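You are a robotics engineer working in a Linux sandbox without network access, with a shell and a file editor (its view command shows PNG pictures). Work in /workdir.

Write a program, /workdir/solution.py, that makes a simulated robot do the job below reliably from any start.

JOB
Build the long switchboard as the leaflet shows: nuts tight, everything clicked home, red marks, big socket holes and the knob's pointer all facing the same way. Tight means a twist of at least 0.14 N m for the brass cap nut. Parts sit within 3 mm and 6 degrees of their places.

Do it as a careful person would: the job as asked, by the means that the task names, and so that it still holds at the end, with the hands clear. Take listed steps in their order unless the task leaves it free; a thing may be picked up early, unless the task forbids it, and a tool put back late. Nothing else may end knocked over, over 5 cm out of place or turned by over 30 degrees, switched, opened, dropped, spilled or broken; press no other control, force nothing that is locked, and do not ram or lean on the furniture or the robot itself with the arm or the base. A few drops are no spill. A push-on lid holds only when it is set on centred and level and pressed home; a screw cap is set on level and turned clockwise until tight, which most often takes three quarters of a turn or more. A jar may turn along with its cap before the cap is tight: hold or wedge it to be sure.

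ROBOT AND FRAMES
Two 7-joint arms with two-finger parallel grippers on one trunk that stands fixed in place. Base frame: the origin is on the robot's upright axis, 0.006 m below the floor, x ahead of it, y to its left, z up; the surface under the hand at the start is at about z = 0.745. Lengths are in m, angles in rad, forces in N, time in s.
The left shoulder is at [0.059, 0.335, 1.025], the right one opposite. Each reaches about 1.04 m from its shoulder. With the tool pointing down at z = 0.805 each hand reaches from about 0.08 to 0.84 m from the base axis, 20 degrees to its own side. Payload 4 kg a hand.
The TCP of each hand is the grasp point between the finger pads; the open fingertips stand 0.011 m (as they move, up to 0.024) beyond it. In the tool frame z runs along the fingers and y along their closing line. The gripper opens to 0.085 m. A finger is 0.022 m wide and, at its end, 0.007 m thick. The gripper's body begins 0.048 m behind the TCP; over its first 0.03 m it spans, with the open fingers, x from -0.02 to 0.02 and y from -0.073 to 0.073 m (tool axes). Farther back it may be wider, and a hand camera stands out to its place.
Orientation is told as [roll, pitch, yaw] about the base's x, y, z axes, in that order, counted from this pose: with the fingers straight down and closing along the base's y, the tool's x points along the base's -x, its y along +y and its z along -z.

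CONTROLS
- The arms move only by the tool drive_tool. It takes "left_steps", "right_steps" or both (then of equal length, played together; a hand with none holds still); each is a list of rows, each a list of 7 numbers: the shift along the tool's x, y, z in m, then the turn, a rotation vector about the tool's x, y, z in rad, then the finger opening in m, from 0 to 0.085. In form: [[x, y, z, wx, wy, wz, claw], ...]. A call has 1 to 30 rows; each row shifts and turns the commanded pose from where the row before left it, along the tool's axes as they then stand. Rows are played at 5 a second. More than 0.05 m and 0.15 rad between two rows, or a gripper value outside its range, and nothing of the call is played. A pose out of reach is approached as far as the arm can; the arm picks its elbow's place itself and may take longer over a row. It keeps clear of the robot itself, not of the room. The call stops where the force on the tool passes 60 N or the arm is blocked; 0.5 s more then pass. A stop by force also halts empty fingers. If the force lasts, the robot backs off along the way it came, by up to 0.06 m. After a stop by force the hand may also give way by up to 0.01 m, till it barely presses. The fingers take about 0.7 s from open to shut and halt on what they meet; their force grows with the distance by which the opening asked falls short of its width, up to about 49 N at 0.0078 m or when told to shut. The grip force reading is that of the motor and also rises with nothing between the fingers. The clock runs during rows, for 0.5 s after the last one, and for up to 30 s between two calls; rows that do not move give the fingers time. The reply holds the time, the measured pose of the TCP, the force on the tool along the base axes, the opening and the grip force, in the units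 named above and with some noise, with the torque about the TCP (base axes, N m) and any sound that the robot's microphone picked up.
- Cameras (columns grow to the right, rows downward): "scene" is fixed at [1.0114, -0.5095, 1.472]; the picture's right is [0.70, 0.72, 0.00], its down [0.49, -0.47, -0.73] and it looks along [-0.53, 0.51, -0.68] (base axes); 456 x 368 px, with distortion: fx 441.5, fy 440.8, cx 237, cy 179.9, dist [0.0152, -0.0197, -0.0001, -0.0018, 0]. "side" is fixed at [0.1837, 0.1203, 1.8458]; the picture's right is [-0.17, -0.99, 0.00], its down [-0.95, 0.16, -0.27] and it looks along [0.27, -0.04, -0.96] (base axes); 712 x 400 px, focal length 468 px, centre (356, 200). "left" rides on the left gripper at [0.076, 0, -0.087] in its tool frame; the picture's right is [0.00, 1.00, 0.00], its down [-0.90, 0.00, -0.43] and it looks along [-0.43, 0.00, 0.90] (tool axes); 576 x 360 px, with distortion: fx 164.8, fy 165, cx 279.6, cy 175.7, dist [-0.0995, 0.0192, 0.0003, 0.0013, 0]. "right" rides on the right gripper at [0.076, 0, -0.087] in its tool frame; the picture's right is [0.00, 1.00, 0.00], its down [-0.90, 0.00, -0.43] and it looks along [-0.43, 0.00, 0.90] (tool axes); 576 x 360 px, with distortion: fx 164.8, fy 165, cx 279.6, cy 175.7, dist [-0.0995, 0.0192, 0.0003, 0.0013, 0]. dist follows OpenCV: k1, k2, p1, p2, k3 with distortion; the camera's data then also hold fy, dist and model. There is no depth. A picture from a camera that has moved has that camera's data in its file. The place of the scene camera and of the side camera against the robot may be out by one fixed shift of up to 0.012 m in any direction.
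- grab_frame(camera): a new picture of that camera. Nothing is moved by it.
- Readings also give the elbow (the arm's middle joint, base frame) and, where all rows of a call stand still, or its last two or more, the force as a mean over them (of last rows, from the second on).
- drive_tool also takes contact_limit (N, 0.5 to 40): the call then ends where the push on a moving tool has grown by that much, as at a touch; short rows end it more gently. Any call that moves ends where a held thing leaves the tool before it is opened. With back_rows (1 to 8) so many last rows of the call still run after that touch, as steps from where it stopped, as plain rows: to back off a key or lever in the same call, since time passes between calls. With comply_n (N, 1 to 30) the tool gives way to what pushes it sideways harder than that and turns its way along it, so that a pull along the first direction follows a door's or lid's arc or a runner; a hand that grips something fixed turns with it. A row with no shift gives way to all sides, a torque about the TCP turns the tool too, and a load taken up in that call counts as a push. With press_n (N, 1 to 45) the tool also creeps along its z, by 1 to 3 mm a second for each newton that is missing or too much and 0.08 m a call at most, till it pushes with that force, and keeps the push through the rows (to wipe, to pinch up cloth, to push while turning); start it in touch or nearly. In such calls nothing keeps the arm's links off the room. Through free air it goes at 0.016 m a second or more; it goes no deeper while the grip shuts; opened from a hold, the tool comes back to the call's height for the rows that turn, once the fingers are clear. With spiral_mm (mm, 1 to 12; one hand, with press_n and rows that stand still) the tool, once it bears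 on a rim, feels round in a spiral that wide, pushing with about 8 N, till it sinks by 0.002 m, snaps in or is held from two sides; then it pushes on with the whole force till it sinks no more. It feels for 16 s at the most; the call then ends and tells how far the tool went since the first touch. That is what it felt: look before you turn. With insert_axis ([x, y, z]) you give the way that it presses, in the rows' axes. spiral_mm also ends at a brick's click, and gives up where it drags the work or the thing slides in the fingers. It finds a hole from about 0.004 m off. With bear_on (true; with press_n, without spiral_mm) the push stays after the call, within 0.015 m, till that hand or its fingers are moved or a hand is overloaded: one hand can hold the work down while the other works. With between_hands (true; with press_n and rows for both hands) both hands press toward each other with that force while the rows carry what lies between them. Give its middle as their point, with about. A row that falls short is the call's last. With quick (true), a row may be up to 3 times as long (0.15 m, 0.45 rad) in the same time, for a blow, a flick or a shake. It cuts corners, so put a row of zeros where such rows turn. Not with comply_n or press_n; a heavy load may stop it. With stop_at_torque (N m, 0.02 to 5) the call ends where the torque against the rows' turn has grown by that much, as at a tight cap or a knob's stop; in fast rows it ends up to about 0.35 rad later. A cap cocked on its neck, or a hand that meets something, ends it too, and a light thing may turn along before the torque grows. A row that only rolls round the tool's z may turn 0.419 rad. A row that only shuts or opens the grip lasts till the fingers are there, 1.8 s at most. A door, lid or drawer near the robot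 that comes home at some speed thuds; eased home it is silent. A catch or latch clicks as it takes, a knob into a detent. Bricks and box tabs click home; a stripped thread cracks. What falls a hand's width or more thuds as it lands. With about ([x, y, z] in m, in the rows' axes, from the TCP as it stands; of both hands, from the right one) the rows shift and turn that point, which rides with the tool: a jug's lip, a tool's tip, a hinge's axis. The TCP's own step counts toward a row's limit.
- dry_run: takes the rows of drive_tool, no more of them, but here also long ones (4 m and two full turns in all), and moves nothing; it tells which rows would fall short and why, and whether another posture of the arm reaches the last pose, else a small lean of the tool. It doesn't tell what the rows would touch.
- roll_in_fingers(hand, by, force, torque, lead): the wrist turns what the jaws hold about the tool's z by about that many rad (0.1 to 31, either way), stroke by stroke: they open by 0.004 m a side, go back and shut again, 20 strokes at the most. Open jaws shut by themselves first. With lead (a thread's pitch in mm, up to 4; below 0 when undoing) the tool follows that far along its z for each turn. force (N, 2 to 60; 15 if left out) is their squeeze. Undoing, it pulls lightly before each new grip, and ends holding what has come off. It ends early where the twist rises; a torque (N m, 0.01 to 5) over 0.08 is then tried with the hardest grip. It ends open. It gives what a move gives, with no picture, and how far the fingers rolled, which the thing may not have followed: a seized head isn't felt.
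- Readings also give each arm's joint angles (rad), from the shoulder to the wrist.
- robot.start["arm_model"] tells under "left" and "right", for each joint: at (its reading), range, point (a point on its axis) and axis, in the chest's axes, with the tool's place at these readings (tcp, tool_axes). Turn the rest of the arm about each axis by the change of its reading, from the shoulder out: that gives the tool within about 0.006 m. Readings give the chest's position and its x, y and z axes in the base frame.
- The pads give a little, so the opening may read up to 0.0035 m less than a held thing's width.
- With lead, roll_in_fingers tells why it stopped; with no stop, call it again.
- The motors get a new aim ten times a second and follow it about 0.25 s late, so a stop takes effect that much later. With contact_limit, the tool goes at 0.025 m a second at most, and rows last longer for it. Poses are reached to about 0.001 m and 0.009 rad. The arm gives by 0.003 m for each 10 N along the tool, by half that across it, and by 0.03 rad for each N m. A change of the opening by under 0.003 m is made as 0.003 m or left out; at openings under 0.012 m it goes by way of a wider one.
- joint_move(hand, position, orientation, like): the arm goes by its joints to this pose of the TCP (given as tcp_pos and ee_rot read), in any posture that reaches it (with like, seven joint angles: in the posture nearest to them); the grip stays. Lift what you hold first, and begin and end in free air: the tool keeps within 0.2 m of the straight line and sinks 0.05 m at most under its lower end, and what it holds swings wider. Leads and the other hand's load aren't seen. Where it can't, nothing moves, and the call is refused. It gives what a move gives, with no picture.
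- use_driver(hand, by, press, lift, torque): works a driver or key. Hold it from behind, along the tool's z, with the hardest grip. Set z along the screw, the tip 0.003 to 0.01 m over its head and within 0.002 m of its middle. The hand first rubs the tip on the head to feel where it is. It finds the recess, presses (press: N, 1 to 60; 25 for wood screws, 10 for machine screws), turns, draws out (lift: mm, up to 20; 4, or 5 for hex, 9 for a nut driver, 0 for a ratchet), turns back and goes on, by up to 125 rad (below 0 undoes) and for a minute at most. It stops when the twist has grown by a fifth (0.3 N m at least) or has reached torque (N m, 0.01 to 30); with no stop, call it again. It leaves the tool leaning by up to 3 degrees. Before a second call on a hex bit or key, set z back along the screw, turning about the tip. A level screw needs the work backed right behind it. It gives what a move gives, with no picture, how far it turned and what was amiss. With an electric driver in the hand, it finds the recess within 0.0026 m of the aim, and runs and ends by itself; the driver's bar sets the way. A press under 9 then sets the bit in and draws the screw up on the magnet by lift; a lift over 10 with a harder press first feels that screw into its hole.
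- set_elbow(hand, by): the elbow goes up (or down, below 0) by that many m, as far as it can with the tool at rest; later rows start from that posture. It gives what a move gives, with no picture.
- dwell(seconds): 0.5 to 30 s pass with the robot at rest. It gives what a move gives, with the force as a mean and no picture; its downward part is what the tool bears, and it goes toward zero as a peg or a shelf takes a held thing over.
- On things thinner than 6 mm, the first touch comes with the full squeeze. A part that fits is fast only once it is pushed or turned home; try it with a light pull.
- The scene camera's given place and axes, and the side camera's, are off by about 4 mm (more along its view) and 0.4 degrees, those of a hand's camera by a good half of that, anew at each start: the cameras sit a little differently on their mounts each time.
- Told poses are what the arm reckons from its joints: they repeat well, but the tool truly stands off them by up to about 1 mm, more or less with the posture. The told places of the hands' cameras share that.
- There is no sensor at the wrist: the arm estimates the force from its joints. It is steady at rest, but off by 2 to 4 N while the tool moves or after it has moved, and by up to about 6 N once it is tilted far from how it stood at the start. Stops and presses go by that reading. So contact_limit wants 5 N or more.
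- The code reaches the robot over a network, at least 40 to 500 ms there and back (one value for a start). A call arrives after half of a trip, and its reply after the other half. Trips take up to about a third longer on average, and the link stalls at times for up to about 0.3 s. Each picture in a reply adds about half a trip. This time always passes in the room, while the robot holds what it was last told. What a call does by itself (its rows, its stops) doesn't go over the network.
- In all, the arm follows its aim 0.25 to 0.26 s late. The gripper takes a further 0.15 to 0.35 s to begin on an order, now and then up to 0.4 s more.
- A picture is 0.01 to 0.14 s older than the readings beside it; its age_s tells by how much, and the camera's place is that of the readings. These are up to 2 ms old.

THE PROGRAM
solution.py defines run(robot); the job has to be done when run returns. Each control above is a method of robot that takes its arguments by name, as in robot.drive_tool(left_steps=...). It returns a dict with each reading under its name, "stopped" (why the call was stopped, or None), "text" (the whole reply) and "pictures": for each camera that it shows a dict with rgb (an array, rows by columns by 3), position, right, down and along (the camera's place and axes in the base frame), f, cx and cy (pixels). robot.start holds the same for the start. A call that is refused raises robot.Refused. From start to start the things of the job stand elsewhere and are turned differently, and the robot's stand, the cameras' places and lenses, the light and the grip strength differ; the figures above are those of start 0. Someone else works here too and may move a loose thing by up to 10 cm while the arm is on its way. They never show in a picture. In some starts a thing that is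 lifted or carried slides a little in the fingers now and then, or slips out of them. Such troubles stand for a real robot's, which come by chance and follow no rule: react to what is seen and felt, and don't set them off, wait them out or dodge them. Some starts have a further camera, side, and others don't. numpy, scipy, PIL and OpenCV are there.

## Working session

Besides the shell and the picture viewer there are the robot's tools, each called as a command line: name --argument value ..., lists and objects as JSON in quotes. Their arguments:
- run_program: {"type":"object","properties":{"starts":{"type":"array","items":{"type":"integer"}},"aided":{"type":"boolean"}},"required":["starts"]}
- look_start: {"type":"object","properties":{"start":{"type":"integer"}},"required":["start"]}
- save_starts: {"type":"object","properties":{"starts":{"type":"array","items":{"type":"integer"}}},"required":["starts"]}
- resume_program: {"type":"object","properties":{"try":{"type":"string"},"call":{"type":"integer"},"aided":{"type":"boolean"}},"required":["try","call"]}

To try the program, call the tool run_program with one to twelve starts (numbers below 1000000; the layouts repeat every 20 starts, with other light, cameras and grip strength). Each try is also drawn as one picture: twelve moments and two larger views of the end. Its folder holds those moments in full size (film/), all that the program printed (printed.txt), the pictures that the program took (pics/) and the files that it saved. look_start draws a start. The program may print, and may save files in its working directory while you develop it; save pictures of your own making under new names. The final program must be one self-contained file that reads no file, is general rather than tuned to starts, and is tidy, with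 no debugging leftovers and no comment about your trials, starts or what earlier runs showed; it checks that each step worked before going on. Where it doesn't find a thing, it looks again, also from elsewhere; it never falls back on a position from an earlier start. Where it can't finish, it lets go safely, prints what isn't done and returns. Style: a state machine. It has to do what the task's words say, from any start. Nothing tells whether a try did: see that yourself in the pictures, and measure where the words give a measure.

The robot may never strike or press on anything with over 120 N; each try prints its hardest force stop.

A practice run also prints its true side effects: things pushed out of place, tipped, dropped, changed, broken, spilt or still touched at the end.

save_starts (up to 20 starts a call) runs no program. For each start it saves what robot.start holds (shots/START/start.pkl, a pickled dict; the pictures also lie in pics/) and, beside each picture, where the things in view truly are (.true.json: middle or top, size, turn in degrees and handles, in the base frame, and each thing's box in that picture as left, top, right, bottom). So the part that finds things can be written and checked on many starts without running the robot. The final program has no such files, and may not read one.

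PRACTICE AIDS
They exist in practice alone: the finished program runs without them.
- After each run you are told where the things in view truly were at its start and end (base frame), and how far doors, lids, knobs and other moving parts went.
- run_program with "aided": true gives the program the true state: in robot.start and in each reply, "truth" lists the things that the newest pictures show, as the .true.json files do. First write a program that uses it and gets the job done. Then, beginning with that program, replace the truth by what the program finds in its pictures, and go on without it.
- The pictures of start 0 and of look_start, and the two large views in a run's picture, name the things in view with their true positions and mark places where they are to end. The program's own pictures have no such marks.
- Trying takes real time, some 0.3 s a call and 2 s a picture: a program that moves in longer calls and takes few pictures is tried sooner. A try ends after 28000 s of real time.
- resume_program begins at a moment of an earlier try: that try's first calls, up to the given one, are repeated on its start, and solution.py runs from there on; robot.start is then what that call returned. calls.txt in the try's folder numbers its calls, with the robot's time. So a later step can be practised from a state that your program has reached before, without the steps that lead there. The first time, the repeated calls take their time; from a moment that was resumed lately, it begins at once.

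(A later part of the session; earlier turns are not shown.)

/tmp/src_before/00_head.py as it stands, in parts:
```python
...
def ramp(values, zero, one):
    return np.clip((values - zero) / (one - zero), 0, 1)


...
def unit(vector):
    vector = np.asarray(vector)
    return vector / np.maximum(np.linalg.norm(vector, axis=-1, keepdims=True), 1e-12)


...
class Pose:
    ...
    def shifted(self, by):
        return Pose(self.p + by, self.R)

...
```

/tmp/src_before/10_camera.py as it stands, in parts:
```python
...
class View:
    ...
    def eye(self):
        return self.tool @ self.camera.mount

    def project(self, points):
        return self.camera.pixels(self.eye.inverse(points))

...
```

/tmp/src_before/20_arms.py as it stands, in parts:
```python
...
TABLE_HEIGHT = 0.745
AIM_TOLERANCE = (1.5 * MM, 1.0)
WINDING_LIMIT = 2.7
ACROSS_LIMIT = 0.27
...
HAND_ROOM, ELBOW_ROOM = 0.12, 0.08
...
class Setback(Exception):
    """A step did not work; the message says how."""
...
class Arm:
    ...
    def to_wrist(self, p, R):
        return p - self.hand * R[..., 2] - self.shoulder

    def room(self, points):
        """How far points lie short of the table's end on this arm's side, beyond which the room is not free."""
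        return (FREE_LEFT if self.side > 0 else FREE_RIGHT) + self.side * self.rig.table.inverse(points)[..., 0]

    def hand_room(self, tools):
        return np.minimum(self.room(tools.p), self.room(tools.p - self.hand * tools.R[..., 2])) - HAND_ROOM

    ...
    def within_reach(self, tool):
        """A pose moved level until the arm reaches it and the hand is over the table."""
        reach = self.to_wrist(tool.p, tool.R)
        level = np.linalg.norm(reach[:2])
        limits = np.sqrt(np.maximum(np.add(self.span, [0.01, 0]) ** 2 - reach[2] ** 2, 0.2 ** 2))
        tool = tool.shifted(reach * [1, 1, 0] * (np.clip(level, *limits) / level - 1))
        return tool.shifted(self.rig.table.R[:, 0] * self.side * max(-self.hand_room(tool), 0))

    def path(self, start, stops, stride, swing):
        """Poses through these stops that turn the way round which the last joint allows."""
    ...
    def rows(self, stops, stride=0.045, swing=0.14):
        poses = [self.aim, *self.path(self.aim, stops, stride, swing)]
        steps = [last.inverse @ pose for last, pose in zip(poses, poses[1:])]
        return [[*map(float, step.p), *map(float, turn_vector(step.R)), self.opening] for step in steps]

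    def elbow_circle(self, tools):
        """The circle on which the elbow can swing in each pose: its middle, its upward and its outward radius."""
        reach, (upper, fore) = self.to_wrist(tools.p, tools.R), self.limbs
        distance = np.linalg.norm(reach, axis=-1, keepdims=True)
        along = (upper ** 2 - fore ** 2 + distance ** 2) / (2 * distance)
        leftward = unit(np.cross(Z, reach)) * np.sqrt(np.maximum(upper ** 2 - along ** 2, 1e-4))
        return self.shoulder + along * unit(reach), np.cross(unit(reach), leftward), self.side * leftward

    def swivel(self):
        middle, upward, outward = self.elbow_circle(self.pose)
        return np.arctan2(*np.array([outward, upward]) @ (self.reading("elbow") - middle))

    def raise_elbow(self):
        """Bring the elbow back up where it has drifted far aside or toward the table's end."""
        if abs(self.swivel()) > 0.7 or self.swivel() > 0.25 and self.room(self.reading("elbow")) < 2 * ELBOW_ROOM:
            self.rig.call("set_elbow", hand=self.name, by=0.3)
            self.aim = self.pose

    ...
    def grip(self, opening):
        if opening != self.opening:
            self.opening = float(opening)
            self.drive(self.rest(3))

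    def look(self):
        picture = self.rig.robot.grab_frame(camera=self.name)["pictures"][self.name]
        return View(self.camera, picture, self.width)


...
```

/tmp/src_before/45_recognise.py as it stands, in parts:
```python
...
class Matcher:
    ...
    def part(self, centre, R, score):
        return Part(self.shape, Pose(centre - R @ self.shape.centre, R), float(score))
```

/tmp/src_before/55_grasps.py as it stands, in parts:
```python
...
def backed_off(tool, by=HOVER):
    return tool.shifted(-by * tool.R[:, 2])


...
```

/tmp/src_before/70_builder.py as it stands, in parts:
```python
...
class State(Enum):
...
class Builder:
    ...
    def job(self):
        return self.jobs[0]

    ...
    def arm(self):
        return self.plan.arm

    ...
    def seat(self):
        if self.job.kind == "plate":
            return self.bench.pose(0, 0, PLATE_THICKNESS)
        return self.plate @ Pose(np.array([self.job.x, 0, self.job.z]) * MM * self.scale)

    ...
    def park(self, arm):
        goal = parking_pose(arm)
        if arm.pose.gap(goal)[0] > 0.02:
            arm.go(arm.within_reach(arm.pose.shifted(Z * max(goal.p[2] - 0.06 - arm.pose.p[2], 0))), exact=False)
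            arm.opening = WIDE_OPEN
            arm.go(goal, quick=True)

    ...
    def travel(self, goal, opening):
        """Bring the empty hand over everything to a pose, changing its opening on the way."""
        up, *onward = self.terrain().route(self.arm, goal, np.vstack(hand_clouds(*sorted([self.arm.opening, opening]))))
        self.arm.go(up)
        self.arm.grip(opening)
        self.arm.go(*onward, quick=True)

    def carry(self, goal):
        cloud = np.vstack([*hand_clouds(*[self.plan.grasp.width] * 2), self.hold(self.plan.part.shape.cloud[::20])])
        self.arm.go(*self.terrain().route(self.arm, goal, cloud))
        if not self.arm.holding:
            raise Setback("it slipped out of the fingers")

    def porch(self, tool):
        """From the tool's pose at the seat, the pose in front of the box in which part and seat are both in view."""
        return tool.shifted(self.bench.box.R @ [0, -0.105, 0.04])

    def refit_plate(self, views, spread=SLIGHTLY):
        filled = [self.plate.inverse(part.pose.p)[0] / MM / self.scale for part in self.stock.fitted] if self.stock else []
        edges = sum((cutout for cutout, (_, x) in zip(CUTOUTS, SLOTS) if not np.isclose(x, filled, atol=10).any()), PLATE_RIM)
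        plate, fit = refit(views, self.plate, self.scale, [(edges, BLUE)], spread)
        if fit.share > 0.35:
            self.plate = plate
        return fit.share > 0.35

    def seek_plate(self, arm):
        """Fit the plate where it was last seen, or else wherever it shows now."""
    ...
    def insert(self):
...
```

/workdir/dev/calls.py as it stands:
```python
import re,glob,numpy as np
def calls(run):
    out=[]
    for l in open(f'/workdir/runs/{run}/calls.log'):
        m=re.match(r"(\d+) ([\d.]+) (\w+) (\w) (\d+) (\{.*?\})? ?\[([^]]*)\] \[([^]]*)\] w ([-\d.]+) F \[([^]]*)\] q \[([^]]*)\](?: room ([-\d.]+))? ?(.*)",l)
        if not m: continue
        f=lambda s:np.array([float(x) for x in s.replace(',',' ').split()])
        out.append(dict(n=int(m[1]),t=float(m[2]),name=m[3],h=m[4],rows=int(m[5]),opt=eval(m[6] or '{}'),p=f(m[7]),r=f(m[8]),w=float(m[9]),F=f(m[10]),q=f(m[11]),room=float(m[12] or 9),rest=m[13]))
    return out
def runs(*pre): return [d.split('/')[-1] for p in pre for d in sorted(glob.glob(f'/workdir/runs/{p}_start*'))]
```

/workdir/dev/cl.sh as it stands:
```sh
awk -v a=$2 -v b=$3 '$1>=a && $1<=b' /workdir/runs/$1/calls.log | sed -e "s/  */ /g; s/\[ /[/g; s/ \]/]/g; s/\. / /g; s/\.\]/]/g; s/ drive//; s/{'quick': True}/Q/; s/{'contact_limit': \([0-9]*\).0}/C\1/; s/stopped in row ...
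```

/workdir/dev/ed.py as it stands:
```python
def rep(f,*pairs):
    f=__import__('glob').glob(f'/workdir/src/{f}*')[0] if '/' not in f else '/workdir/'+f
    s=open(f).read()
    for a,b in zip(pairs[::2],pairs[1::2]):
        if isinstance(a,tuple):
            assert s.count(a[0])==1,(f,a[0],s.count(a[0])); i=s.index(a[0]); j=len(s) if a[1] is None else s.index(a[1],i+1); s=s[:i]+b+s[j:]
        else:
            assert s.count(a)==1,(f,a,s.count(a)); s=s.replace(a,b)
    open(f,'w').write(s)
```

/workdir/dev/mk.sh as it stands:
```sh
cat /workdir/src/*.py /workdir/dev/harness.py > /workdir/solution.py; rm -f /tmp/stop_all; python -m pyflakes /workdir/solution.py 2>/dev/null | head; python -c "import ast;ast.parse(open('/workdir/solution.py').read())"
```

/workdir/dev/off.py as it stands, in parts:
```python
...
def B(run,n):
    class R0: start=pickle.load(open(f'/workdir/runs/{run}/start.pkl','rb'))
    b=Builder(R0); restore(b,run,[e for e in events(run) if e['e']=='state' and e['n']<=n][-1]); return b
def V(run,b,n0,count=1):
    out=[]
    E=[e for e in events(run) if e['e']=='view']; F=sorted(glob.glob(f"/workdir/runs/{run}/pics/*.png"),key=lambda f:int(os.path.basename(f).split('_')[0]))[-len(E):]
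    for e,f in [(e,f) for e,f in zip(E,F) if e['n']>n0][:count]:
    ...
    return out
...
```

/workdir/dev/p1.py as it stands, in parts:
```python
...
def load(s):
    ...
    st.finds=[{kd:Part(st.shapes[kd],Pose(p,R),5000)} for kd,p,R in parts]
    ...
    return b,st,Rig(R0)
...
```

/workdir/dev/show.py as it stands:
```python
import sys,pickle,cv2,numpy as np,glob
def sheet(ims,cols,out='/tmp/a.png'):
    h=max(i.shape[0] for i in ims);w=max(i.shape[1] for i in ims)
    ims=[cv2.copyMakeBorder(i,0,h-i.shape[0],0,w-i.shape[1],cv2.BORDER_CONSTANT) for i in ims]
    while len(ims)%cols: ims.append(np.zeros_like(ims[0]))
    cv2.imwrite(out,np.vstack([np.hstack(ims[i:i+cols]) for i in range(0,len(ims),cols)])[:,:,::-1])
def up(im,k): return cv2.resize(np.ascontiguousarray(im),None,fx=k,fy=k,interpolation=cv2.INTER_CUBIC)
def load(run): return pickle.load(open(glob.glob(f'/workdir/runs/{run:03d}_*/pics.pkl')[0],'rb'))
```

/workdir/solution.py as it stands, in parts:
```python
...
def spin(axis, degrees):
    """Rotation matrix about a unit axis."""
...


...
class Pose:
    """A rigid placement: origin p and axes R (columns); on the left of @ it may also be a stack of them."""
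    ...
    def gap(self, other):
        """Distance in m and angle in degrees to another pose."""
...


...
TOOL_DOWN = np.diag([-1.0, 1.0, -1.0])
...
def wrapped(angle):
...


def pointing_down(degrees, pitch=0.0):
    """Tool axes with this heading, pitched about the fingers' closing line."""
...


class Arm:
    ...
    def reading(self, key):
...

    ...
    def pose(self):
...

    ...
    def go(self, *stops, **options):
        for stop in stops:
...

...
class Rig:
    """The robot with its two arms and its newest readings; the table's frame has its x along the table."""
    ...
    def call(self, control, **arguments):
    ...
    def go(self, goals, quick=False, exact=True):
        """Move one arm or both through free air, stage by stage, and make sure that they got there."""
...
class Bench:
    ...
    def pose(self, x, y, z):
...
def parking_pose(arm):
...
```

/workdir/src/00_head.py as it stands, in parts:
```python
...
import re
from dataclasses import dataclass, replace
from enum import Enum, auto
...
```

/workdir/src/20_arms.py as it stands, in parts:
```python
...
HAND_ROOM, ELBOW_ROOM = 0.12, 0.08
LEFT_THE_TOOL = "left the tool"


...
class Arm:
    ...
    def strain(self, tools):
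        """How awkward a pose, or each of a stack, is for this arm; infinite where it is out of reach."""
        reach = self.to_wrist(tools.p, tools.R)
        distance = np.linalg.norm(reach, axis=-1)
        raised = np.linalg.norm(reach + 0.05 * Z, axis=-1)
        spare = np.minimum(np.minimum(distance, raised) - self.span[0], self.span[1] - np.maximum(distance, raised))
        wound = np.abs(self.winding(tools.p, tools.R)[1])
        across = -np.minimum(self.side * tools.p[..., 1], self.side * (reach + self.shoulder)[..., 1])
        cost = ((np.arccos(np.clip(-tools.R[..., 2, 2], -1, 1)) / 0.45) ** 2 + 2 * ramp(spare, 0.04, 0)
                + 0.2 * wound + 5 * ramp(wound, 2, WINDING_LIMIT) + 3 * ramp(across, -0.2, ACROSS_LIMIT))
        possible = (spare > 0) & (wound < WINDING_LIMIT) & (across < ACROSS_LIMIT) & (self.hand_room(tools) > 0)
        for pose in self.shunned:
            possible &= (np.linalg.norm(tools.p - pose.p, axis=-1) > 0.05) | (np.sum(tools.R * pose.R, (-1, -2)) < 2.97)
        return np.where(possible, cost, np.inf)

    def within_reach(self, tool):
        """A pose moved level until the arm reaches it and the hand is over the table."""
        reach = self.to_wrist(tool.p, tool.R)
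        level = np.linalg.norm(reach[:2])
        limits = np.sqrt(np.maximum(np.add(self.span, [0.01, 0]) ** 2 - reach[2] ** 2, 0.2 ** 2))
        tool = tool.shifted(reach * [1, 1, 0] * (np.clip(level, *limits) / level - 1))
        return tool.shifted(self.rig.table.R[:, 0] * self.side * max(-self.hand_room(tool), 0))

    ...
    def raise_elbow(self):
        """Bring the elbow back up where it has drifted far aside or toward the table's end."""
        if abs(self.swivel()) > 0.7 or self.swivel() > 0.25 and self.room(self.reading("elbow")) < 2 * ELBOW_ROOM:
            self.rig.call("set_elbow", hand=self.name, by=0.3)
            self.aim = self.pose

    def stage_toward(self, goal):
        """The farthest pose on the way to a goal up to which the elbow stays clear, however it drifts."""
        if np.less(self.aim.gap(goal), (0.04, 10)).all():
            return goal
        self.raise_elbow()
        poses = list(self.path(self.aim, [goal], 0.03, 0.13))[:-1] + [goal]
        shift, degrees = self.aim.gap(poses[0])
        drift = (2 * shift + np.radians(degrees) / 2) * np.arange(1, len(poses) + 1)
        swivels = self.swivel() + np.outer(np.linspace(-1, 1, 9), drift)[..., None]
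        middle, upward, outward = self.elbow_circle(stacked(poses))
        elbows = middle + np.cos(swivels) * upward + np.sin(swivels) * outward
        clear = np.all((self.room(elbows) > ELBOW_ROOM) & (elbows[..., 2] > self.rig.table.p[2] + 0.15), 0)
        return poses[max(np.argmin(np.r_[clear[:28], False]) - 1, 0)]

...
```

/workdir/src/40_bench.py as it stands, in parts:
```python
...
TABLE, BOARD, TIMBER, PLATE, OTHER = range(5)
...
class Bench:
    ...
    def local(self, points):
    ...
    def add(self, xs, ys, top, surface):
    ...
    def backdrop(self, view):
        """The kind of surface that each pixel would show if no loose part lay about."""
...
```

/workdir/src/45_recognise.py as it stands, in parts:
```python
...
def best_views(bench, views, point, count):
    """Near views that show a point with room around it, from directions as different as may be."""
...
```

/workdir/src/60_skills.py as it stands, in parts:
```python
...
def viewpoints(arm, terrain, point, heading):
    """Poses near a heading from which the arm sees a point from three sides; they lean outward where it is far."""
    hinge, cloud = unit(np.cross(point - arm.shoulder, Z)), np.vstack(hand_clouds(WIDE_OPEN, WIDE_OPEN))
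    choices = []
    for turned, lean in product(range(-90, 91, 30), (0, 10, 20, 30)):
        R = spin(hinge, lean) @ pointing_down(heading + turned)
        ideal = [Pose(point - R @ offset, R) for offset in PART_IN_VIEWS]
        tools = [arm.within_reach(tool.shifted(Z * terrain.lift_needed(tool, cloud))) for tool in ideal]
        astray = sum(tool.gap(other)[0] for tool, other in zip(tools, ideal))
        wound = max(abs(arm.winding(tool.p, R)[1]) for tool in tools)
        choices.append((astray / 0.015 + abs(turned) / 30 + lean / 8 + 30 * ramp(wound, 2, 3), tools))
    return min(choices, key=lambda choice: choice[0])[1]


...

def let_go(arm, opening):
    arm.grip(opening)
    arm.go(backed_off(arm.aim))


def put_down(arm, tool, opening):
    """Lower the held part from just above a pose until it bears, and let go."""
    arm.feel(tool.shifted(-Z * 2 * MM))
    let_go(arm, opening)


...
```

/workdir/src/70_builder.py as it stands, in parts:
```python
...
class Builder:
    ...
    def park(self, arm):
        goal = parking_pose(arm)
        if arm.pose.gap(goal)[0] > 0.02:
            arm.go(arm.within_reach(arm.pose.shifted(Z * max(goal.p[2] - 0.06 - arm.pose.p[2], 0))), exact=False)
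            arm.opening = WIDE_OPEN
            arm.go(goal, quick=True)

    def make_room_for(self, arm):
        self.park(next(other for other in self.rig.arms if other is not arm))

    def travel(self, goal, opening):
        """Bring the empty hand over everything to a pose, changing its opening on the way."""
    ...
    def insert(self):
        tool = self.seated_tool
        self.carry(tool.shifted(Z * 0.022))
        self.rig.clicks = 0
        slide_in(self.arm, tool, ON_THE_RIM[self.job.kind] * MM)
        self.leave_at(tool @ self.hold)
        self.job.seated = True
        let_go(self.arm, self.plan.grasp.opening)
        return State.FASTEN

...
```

```bash
cd /workdir && cat src/*.py > solution.py && cat >> solution.py <<'E'

def run(robot):
    np.set_printoptions(precision=2,suppress=True,linewidth=200)
    rig=Rig(robot)
    def log(*a): print(*a,file=open('log.txt','a'))
    def jm(a,P,like,tag):
        t=rig.readings['time_s']
        try:
            kw={} if like is None else dict(like=list(map(float,like)))
            r=rig.call('joint_move',hand=a.name,position=P.p.tolist(),orientation=Rotation.from_matrix(P.R@TOOL_DOWN.T).as_euler('xyz').tolist(),**kw)
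            log(tag,'%.1fs'%(r['time_s']-t),a.reading('joint angles'),'gap',np.array(a.pose.gap(P)),r['stopped'],r['text'][:100].replace('\n','|'))
        except Setback as e: log(tag,e)
        a.aim=a.pose
    def cart(a,P):
        try: a.go(P,quick=True)
        except Setback as e: log('   ',e)
        log('  cart',a.reading('joint angles'))
    for a in rig.arms: a.go(parking_pose(a),quick=True)
    a=rig.arms[0]
    U=Pose([0.52,0.335,0.99],spin(Y,-33)@pointing_down(90))
    W=Pose([0.45,0.2,0.95],pointing_down(90))
    cart(a,U); q=a.reading('joint angles')
    def flip(q,i):
        q=q.copy(); q[i]=-q[i]; q[[i-1,i+1]]=np.clip(wrapped(q[[i-1,i+1]]+np.pi),-2.9,2.9); return q
    for i in (5,1):
        jm(a,U,flip(q,i),'flip%d'%i); cart(a,W)
        jm(a,W,q,'in place')
        jm(a,U,q,'direct')
        jm(a,U,q,'again')
    a.go(parking_pose(a),quick=True)
E
```

```text
(no output)
```

run_program --starts '[0]' --aided true

```text
start 0: the program ran to its end; ended at 70 s after 20 calls; force stops 0; side effects: none; picture: runs/024_start0/film.png
truly, at the start (base frame, m): long cover plate middle [0.468, 0.011, 0.772], turned -85.0 degrees; brass cap nut middle [0.428, -0.356, 0.764], turned -80.0 degrees; brass cap nut middle [0.499, -0.259, 0.764], turned -59.0 degrees; clip-in socket middle [0.596, -0.209, 0.769], turned -85.0 degrees; clip-in socket middle [0.684, -0.247, 0.756], turned -88.0 degrees; clip-in switch middle [0.643, 0.302, 0.757], turned 118.0 degrees; clip-in switch middle [0.633, 0.397, 0.757], turned -106.0 degrees; clip-in switch middle [0.553, 0.297, 0.771], turned -85.0 degrees; clip-in switch middle [0.558, 0.244, 0.771], turned -85.0 degrees; clip-in switch middle [0.38, 0.179, 0.769], turned -159.0 degrees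; fuse holder middle [0.42, 0.473, 0.756], turned 136.0 degrees; pilot lamp module middle [0.486, 0.415, 0.769], turned 87.0 degrees; fan speed module middle [0.487, -0.426, 0.768], turned -84.0 degrees; fuse carrier middle [0.367, 0.062, 0.756], turned -160.0 degrees; fan speed knob middle [0.385, -0.267, 0.753], turned 111.0 degrees; long varnished back box middle [0.577, 0.02, 0.786], turned -85.0 degrees
truly, at the end (base frame, m): long cover plate middle [0.468, 0.011, 0.772], turned -85.0 degrees; brass cap nut middle [0.428, -0.356, 0.764], turned -80.0 degrees; brass cap nut middle [0.499, -0.259, 0.764], turned -59.0 degrees; clip-in socket middle [0.596, -0.209, 0.769], turned -85.0 degrees; clip-in socket middle [0.684, -0.247, 0.756], turned -88.0 degrees; clip-in switch middle [0.643, 0.302, 0.757], turned 118.0 degrees; clip-in switch middle [0.633, 0.397, 0.757], turned -106.0 degrees; clip-in switch middle [0.553, 0.297, 0.771], turned -85.0 degrees; clip-in switch middle [0.558, 0.244, 0.771], turned -85.0 degrees; clip-in switch middle [0.38, 0.179, 0.769], turned -159.0 degrees; fuse holder middle [0.42, 0.473, 0.756], turned 136.0 degrees; pilot lamp module middle [0.486, 0.415, 0.769], turned 87.0 degrees; fan speed module middle [0.487, -0.426, 0.768], turned -84.0 degrees; fuse carrier middle [0.367, 0.062, 0.756], turned -160.0 degrees; fan speed knob middle [0.385, -0.267, 0.753], turned 111.0 degrees; yellow link plug middle [0.558, 0.518, 0.75], turned 104.0 degrees
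```

```bash
cd /workdir && cat runs/024_start0/log.txt
```

```text
  cart [-0.3   0.12 -0.31  2.12  0.12  0.33  1.48]
flip5 10.4s [-0.45  0.13 -0.47  2.12 -2.96 -0.34 -1.73] gap [0.   0.17] None time_s: 23.5|left_tcp_pos: [0.52, 0.3355, 0.9898]|left_ee_rot: [-0.576, 0.002, 1.573]|left_ft_force:
    a pose was out of reach
  cart [-0.33  1.38 -2.11  1.76 -1.88 -2.05  3.06]
in place 10.1s [ 0.27  0.34 -0.06  1.77  0.03  1.03  1.23] gap [0.   0.13] None time_s: 45.0|left_tcp_pos: [0.45, 0.2, 0.95]|left_ee_rot: [-0.002, -0.001, 1.571]|left_ft_force: [-2
direct 3.1s [-0.26  0.12 -0.26  2.12  0.09  0.34  1.5 ] gap [0.   0.22] None time_s: 48.1|left_tcp_pos: [0.5199, 0.3354, 0.9903]|left_ee_rot: [-0.575, -0.002, 1.574]|left_ft_for
again 1.2s [-0.25  0.12 -0.26  2.12  0.09  0.34  1.5 ] gap [0.   0.31] None time_s: 49.3|left_tcp_pos: [0.52, 0.3352, 0.9901]|left_ee_rot: [-0.572, -0.002, 1.574]|left_ft_force
flip1 9.3s [-0.09  0.11 -0.07  2.13 -0.01  0.33  1.59] gap [0.   0.11] None time_s: 58.6|left_tcp_pos: [0.5202, 0.3351, 0.9896]|left_ee_rot: [-0.574, 0.0, 1.571]|left_ft_force:
  cart [ 0.24  0.34 -0.1   1.77  0.04  1.03  1.22]
in place 1.3s [ 0.27  0.34 -0.06  1.77  0.02  1.03  1.23] gap [0.   0.23] None time_s: 62.6|left_tcp_pos: [0.4504, 0.2005, 0.9499]|left_ee_rot: [-0.002, 0.002, 1.568]|left_ft_forc
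direct 3.2s [-0.29  0.12 -0.29  2.12  0.08  0.33  1.52] gap [0.   0.25] None time_s: 65.8|left_tcp_pos: [0.5197, 0.3359, 0.9899]|left_ee_rot: [-0.576, -0.002, 1.567]|left_ft_for
again 1.2s [-0.29  0.12 -0.29  2.12  0.08  0.33  1.52] gap [0.   0.25] None time_s: 67.0|left_tcp_pos: [0.5199, 0.3357, 0.9898]|left_ee_rot: [-0.576, -0.002, 1.567]|left_ft_for
```

```bash
cd /workdir
cat > /tmp/a.py <<'E'
import sys; sys.path.insert(0,'/workdir/dev')
from off import *
run='023_start34'; rows=[]
for n in (392,433,478):
    b=B(run,n); vs=V(run,b,n,3)
    t=min([t for v in vs for t in v.truth or [] if t['name']=='clip-in switch'],key=lambda t:np.linalg.norm(t['centre']-b.plan.part.centre)); pt=np.array(t['centre'])
    print(n,b.bench.local(pt),b.bench.local(b.plan.part.centre),b.plan.part.score,b.plan.part.pose.tilt,[b.bench.local(v.eye.p).round().tolist() for v in vs],len(best_views(b.bench,vs,pt,4)), 'edge',np.argmax(b.bench.surface[:,300]!=OTHER)-340)
    row=[]
    for v in vs:
        im=v.rgb.copy(); u=v.project(pt[None])[0].astype(int); im[(b.bench.backdrop(v)==OTHER)&(np.arange(576)%4==0)]=(255,0,0); cv2.circle(im,tuple(u.tolist()),40,(0,255,0),1); row.append(cv2.resize(im,None,fx=.7,fy=.7))
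    rows.append(np.hstack(row))
cv2.imwrite('/tmp/a.png',np.vstack(rows)[...,::-1])
E
python /tmp/a.py
```

```text
392 [-229.  -226.4  -46.3] [-228.3 -229.6  -41.8] 757.0912475585938 49.67943312214689 [[-91.0, -231.0, 106.0], [-124.0, -176.0, 106.0], [-268.0, -79.0, 106.0]] 1 edge -268
433 [-229.  -226.4  -46.3] [-230.5 -228.2  -41.3] 742.173828125 48.7371119317897 [[-272.0, -125.0, 106.0], [-345.0, -154.0, 106.0], [-106.0, -139.0, 106.0]] 1 edge -268
478 [-229.  -226.4  -46.3] [-230.  -228.5  -41.2] 781.4256591796875 47.609421689363984 [[-265.0, -128.0, 106.0], [-353.0, -162.0, 106.0], [-105.0, -145.0, 106.0]] 1 edge -268
```

View /tmp/a.png

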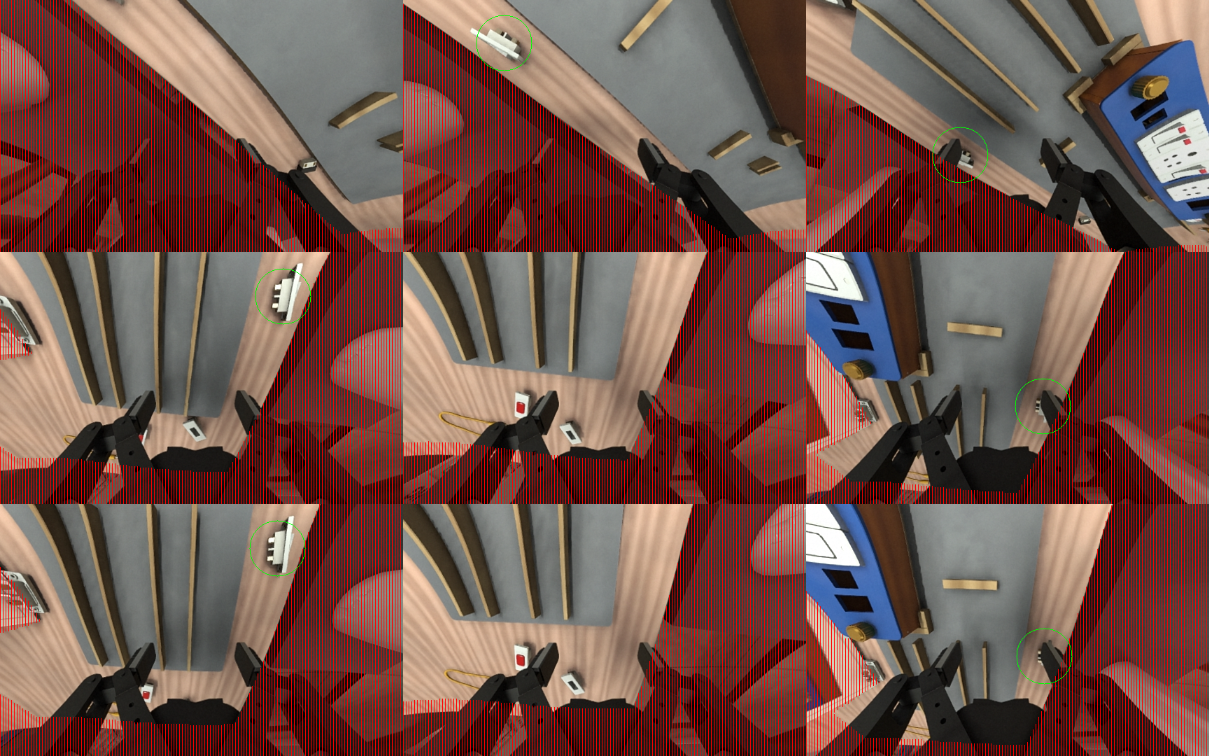

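```bash
cd /workdir && cat > /tmp/e.py <<'E'
import sys; sys.path.insert(0,'/workdir/dev')
from ed import rep
rep('20',"""LEFT_THE_TOOL = "left the tool"
""","""USUAL_POSTURE = [0.0, 0.35, 0.0, 1.75, 0.0, 1.05, 0.0]
LEFT_THE_TOOL = "left the tool"
""",
("        cost = ((np.arccos(np.clip(-tools.R","        for pose in self.shunned"),
"""        elbow = sum(self.elbow_circle(tools)[:2])
        bend = np.sum(unit(np.cross(np.cross(Z, reach), self.shoulder + reach - elbow)) * tools.R[..., 2], -1)
        elbow_room = self.room(elbow) - 0.14 * ramp(bend, 0.25, 0.1)
        cost = ((np.arccos(np.clip(-tools.R[..., 2, 2], -1, 1)) / 0.45) ** 2 + 2 * ramp(spare, 0.04, 0)
                + 0.2 * wound + 5 * ramp(wound, 2, WINDING_LIMIT) + 3 * ramp(across, -0.2, ACROSS_LIMIT)
                + 6 * ramp(bend, 0.3, -0.2) + 6 * ramp(elbow_room, 0.2, HAND_ROOM))
        possible = ((spare > 0) & (wound < WINDING_LIMIT) & (across < ACROSS_LIMIT)
                    & (self.hand_room(tools) > 0) & (elbow_room > HAND_ROOM))
""",
('''        """A pose moved level until''',"        return tool.shifted(self.rig.table.R"),
'''        """A pose moved level until the arm reaches it, its upper arm leaning forward, and the hand is over the table."""
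        reach, (upper, fore) = self.to_wrist(tool.p, tool.R), self.limbs
        level = np.linalg.norm(reach[:2])
        least = max((fore + 0.06) ** 2 - (upper - reach[2]) ** 2, 0.2 ** 2)
        limits = np.sqrt(np.maximum(np.add(self.span, [0.01, 0]) ** 2 - reach[2] ** 2, least))
        tool = tool.shifted(reach * [1, 1, 0] * (np.clip(level, *limits) / level - 1))
''',
"""        if abs(self.swivel()) > 0.7 or self.swivel() > 0.25 and self.room(self.reading("elbow")) < 2 * ELBOW_ROOM:
""","""        if not -0.7 < self.swivel() < 0.12 + 0.58 * ramp(self.room(self.reading("elbow")), HAND_ROOM, 0.22):
""",
"""    def stage_toward(self, goal):
""",'''    def rise_clear(self):
        self.go(self.within_reach(self.pose.shifted(Z * max(TABLE_HEIGHT + 0.16 - self.pose.p[2], 0))), exact=False)

    def untangle(self):
        """Bring an arm whose shoulder or wrist has wound half a turn back to its usual posture."""
        if np.abs(self.reading("joint angles")[[2, 4]]).max() > 1.6:
            place = [0.45, 0.2 * self.side, TABLE_HEIGHT + 0.25]
            self.rise_clear()
            self.go(self.within_reach(Pose(place, self.pose.R)), exact=False)
            with suppress(Setback):
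                self.rig.call("joint_move", hand=self.name, position=place, orientation=[0, 0, np.pi], like=USUAL_POSTURE)
            self.aim = self.pose

    def stage_toward(self, goal):
''')
rep('00',"from dataclasses","from contextlib import suppress\nfrom dataclasses")
rep('50',"nut=130","nut=160")
rep('60',"they lean outward where it is far","they lean where it is far or very near",
"(0, 10, 20, 30))","range(-30, 31, 10))","+ lean / 8","+ abs(lean) / 8",
("def let_go(arm, opening)","def put_down"),
'''def let_go(arm, tool, opening):
    """Open the fingers and draw back, first centring them over a pose so that neither drags the part along."""
    arm.grip(opening)
    centred = tool.shifted(Z * (arm.pose.p[2] - tool.p[2]))
    if np.greater(arm.pose.gap(centred), AIM_TOLERANCE).any():
        arm.go(centred, exact=False)
    arm.go(backed_off(arm.aim), exact=False)


''',"    let_go(arm, opening)\n","    let_go(arm, tool, opening)\n")
rep('70',"let_go(self.arm, self.plan.grasp.opening)","let_go(self.arm, tool, self.plan.grasp.opening)",
"""            arm.go(arm.within_reach(arm.pose.shifted(Z * max(goal.p[2] - 0.06 - arm.pose.p[2], 0))), exact=False)
""","""            arm.untangle()
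            arm.rise_clear()
""",
"""        self.park(next(other for other in self.rig.arms if other is not arm))
""","""        self.park(next(other for other in self.rig.arms if other is not arm))
        arm.untangle()
""")
E
python /tmp/e.py; cat dev/mock.py
```

```text
"""Kinematic mock: runs the state machine from a checkpoint with stubbed perception, to catch plain errors."""
import os,sys,pickle,tempfile,random
os.environ['OPENBLAS_NUM_THREADS']='1'
os.system('sh /workdir/dev/mk.sh'); sys.dont_write_bytecode=True; sys.path.insert(0,'/workdir')
import solution as S
from solution import *
run_=sys.argv[1]; trouble=float(sys.argv[2]) if len(sys.argv)>2 else 0
os.chdir(tempfile.mkdtemp()); st=pickle.load(open(f'/workdir/runs/{run_}/start.pkl','rb'))
class M:
    class Refused(Exception): pass
    start=st; r=dict(st)
    def drive_tool(s,**k):
        r=s.r=dict(s.r,stopped=None,heard='snap' if k.get('press_n',0)>20 and random.random()<.4 else None)
        for a in b.rig.arms:
            rows=k.get(a.name+'_steps')
            if not rows: continue
            P=a.pose; lim=3 if k.get('quick') else 1; assert len(rows)<=30
            for w in rows:
                assert all(type(x) is float for x in w) and np.linalg.norm(w[:3])<=.05*lim and np.linalg.norm(w[3:6])<=.15*lim and 0<=w[6]<=.085,w
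                P=P@Pose(w[:3],turn(w[3:6]))
                d=np.linalg.norm(a.to_wrist(P.p,P.R))
                if not a.span[0]-.02<d<a.span[1]+.013: print('reach',b.job,state,round(d,3))
            r[a.name+'_elbow']=sum(a.elbow_circle(P)[:2]); r[a.name+'_tcp_pos']=P.p; r[a.name+'_ee_rot']=Rotation.from_matrix(P.R@TOOL_DOWN).as_euler('xyz')
            r[a.name+'_joint angles']=[0]*6+[-a.side*a.winding(P.p,P.R)[1]]; r[a.name+'_grip_width']=w[6] or (b.plan.grasp.width if state is not State.FASTEN else 0)
            if w[6]==0 and random.random()<trouble: r['stopped']=random.choice(['the held thing left the tool','force'])
            r['time_s']+=len(rows)/5+.7
        return r
    def roll_in_fingers(s,**k): return dict(s.r,stopped='rose to the torque')
    def dry_run(s,**k): return dict(text='every row is in reach')
    def set_elbow(s,**k): return s.r
    def grab_frame(s,camera):
        a=b.rig.arms[HANDS.index(camera)]; E=a.pose@a.camera.told_mount
        return dict(pictures={camera:dict(st['pictures'][camera],position=E.p,right=E.R[:,0],down=E.R[:,1],along=E.R[:,2])})
S._S=S._Spy(M()); b=S._S.b=Builder(S._S); restore(b,run_,[e for e in events(run_) if e.get('state')=='CHOOSE'][0])
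S.refit=lambda v,p,*a: (p,Fit(0,1,1,0)); S.spot_plate=lambda *a: None
f=Arm.feel; Arm.feel=lambda a,g,*r: f(a,g.shifted(Z*.0075),*r)+1 if sys._getframe(1).f_code.co_name=='touch' else f(a,g,*r)
def upd(s,views,near=None):
    p=b.plan.part; t=p.pose.tilt; g=p.pose
    if b.job.stopovers:
        r=max(x for x in RESTS[p.kind] if x<=t+10); R=spin(unit(np.cross(g.R[:,2],Z)),t-r)@g.R; q=p.centre-R@p.shape.centre; q[2]=p.corners[:,2].min()-np.min(p.shape.corners@R[2]); g=Pose(q,R)
    s.expect(Part(p.shape,g,2000))
Stock.update=upd
state=State.CHOOSE
while state is not State.DONE: state=b.step(state)
import time; print('robot s',S._S.t,'calls',S._S.n,'cpu',time.process_time())
```

```bash
cd /workdir && cat > /tmp/e.py <<'E'
import sys; sys.path.insert(0,'/workdir/dev')
from ed import rep
rep('70',"    RECOVER = auto()\n","    RECOVER = auto()\n    REVISIT = auto()\n",
'''    """A part to fit: its kind, where its top belongs (mm from the middle of the plate's top), and what it goes on."""
''','''    """A part to fit: its kind, where its top belongs (mm from the middle of the plate's top), and what it goes on.

    Once it was left in its seat, seated counts how many more times it is felt for there before it is sought elsewhere.
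    """
''',"    seated: bool = False\n","    seated: int = 0\n",
"            self.job.seated &= not isinstance(setback, Astray)\n","            if isinstance(setback, Astray) and self.job.seated:\n                self.job.seated -= 1\n",
"        self.arm.go(*onward, quick=True)\n","        self.arm.go(*onward, quick=True)\n        self.arm.raise_elbow()\n",
"""goal, cloud))
        if not self.arm.holding""","""goal, cloud))
        self.arm.raise_elbow()
        if not self.arm.holding""",
"self.carry(self.porch(self.plan.place))","self.carry(self.porch(self.seated_tool))",
"""            raise Setback("the plate is not where it was")
""","""            self.seek_plate(self.arm)
            self.carry(self.porch(self.seated_tool))
            self.refit_plate([self.arm.look()])
""",
'raise Setback("it is not in sight")','raise Setback("the plate is not in sight")',
"self.job.seated = True","self.job.seated = 2",
"        return State.FASTEN if self.job.seated else State.LOCATE if self.plan.part in self.stock.loose else State.CHOOSE\n",
'''        return State.REVISIT if self.job.seated else State.LOCATE if self.plan.part in self.stock.loose else State.CHOOSE

    def revisit(self):
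        """See whether the plate has shifted, and come back over the part that was left in its seat."""
        self.seek_plate(self.arm)
        self.travel(backed_off(self.plan.place), self.plan.grasp.opening)
        return State.FASTEN
''')
E
python /tmp/e.py; (for r in 023_start5 020_start19 020_start10 020_start9; do echo $r; python dev/mock.py $r 2>&1 | tail -4; done > /tmp/m1 &  for r in 020_start8 023_start26 023_start34 020_start7; do echo $r; python dev/mock.py $r 2>&1 | tail -4; done > /tmp/m2; wait); cat /tmp/m1 /tmp/m2
```

```text
023_start5
fan at +124 mm, FASTEN: it did not click home
The switchboard is built.
robot s 892.2000000000021 calls 696 cpu 23.284894641
020_start19
The switchboard is built.
robot s 921.6000000000007 calls 713 cpu 25.629751647
020_start10
switch at +22 mm, FASTEN: it did not click home
switch at +90 mm, FASTEN: it did not click home
The switchboard is built.
robot s 931.400000000001 calls 720 cpu 30.100305853
020_start9
  File "/workdir/solution.py", line 2229, in f
    try: r=getattr(s.r,name)(**kw)
           ~~~~~~~^^^^^^^^^^
AttributeError: 'M' object has no attribute 'joint_move'
020_start8
socket at -34 mm, FASTEN: it did not click home
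The switchboard is built.
robot s 985.6000000000014 calls 752 cpu 24.802222496
023_start26
lamp at -112 mm, FASTEN: it did not click home
lamp at -112 mm, FASTEN: it did not click home
The switchboard is built.
robot s 903.3000000000022 calls 693 cpu 20.143864425
023_start34
switch at -90 mm, FASTEN: it did not click home
The switchboard is built.
robot s 891.9000000000017 calls 690 cpu 24.517344056
020_start7
switch at +22 mm, FASTEN: it did not click home
knob at +124 mm, FASTEN: it did not click home
The switchboard is built.
robot s 861.3000000000013 calls 661 cpu 19.700491343
```

```bash
cd /workdir && sed -i 's/place = \[0.45, 0.2 \* self.side/place = [0.48, 0.28 * self.side/' src/20_arms.py && sed -i 's/    def set_elbow(s,\*\*k): return s.r/&\n    joint_move=set_elbow/' dev/mock.py; python - <<'E'
import pickle,glob,numpy as np
np.set_printoptions(precision=2,suppress=True,linewidth=200)
for f in sorted(glob.glob('/workdir/shots/*/start.pkl'))+sorted(glob.glob('/workdir/runs/023*/start.pkl')):
    s=pickle.load(open(f,'rb'))
    for h in('left','right'):
        q=np.array(s[h+'_joint angles'])
        if np.abs(q[[0,2,4]]).max()>1.2 or q[1]<0.1: print(f.split('/')[-2],h,q,s[h+'_tcp_pos'])
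E
sh dev/cl.sh 023_start34 1 14 's/ w 0.[0-9]* F \[[^]]*\]//' | cut -c1-150; python dev/mock.py 020_start9 0.02 | tail -12
```

```text
10 left [-0.84  0.09 -0.04  1.62  0.    1.43 -2.34] [0.303, 0.5787, 1.0911]
12 left [-0.71  0.82 -1.63  1.62  0.82  1.57  2.21] [0.4651, 0.2814, 1.0127]
13 right [-0.89  0.42 -1.38  1.44  0.41  1.61  2.7 ] [0.4362, -0.3243, 1.1181]
15 right [-0.75  0.66 -1.49  1.59  0.66  1.51  2.37] [0.4602, -0.29, 1.0352]
17 right [-0.61  0.53 -1.25  1.46  0.5   1.5   2.51] [0.4748, -0.2662, 1.0638]
18 right [-0.63  0.45 -1.2   1.39  0.42  1.58  2.61] [0.4668, -0.2767, 1.1003]
19 left [-0.56  0.58 -1.31  1.4   0.56  1.58  2.44] [0.4821, 0.2509, 1.0775]
6 left [-0.75  0.63 -1.35  1.49  0.62  1.51  2.55] [0.49, 0.3242, 1.0422]
9 left [-1.16  0.5  -1.63  1.6   0.5   1.57  2.67] [0.4029, 0.3644, 1.092]
023_start26 left [-0.6   0.45 -1.41  1.56  0.45  1.51  2.32] [0.4111, 0.2069, 1.0803]
023_start31 left [-0.61  0.49 -1.22  1.45  0.46  1.52  2.56] [0.4715, 0.2699, 1.0753]
023_start34 left [ 2.1  -0.56  1.45  1.53  0.56  1.66  2.53] [0.4335, 0.3283, 1.108]
023_start35 right [-0.74  0.62 -1.45  1.55  0.61  1.51  2.42] [0.461, -0.2879, 1.0486]
023_start36 left [-0.56  0.61 -1.22  1.57  0.58  1.38  2.42] [0.4819, 0.2517, 1.0077]
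023_start37 right [-0.81  0.56 -1.45  1.53  0.56  1.54  2.5 ] [0.4516, -0.3026, 1.0685]
1 2.6 set_e l 0 {'by': 0.3} [433.5 328.3 1108.2] [0 -0.1 0.1] q [2.367, -0.182, 2.26, 1.527, 0.141, 1.496, 3.033] room 0.49 
2 6.8 l 14 Q [293.4 321 966] [0.2 0 -176.2] q [1.852, 0.274, 2.142, 2.239, -0.265, 1.07, 0.372] room 0.64 
2 6.8 r 14 Q [326.7 -178.6 965.4] [0 0 -176.3] q [1.738, 0.443, 1.663, 2.068, -0.485, 1.162, 0.206] room 0.50 
5 9.7 r 2 [326.7 -178.5 965.3] [0 0 -176.2] q [1.738, 0.443, 1.663, 2.068, -0.485, 1.162, 0.208] room 0.50 
6 12.4 r 6 Q [399.2 -505.1 964.7] [-0.1 -0.2 180] q [0.391, 0.456, 1.232, 1.854, -0.466, 1.173, 1.0] room 0.37 
7 15.3 l 8 Q [410.8 158.8 846.2] [-0.1 0 -85.9] q [1.312, 1.035, 1.553, 2.012, -1.082, 1.339, -1.005] room 0.88 
9 19.8 set_e l 0 {'by': 0.3} [411 158.7 846.7] [0 0 -86] q [0.579, 0.473, 0.176, 1.988, -0.126, 0.691, -1.967] room 0.64 
10 21.7 l 3 Q [459.8 21.3 846.7] [-0.1 0 -86] q [0.771, 0.672, 0.188, 1.587, -0.15, 0.897, -2.169] room 0.72 
12 25.4 l 10 Q [357 127 889.5] [30.1 0.1 -175.9] q [-0.688, 0.637, -1.206, 2.265, 0.321, 0.386, -0.721] room 0.37 
14 29.2 l 10 Q [400.5 19.1 857.2] [0.1 -0.2 93.6] q [0.115, 0.871, -1.089, 1.707, 0.853, 1.119, 0.037] room 0.57 
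nut at +163 mm, FASTEN: force
switch at -68 mm, PICK: the part did not come free
switch at +22 mm, SET_DOWN: it slipped out of the fingers
switch at +90 mm, SET_DOWN: it slipped out of the fingers
holder at -135 mm, FASTEN: it did not click home
fan at +124 mm, FASTEN: it did not click home
The switchboard is built.
robot s 936.4000000000011 calls 730 cpu 23.593658739
```

```bash
cd /workdir && cat > /tmp/e.py <<'E'
import sys; sys.path.insert(0,'/workdir/dev')
from ed import rep
rep('20','''whose shoulder or wrist has wound half a turn back to its usual posture."""
        if np.abs(self.reading("joint angles")[[2, 4]]).max() > 1.6:
''','''whose shoulder or wrist has wound round and bends the wrong way back to its usual posture."""
        joints = self.reading("joint angles")
        if np.any((joints[[1, 5]] < 0) & (np.abs(joints[[2, 4]]) > 1.5)):
''')
E
python /tmp/e.py; python dev/mock.py 023_start36 0.03 | tail -3; sh dev/mk.sh
```

```text
carrier at -135 mm, SET_DOWN: force
The switchboard is built.
robot s 959.8000000000015 calls 729 cpu 17.513343129
```

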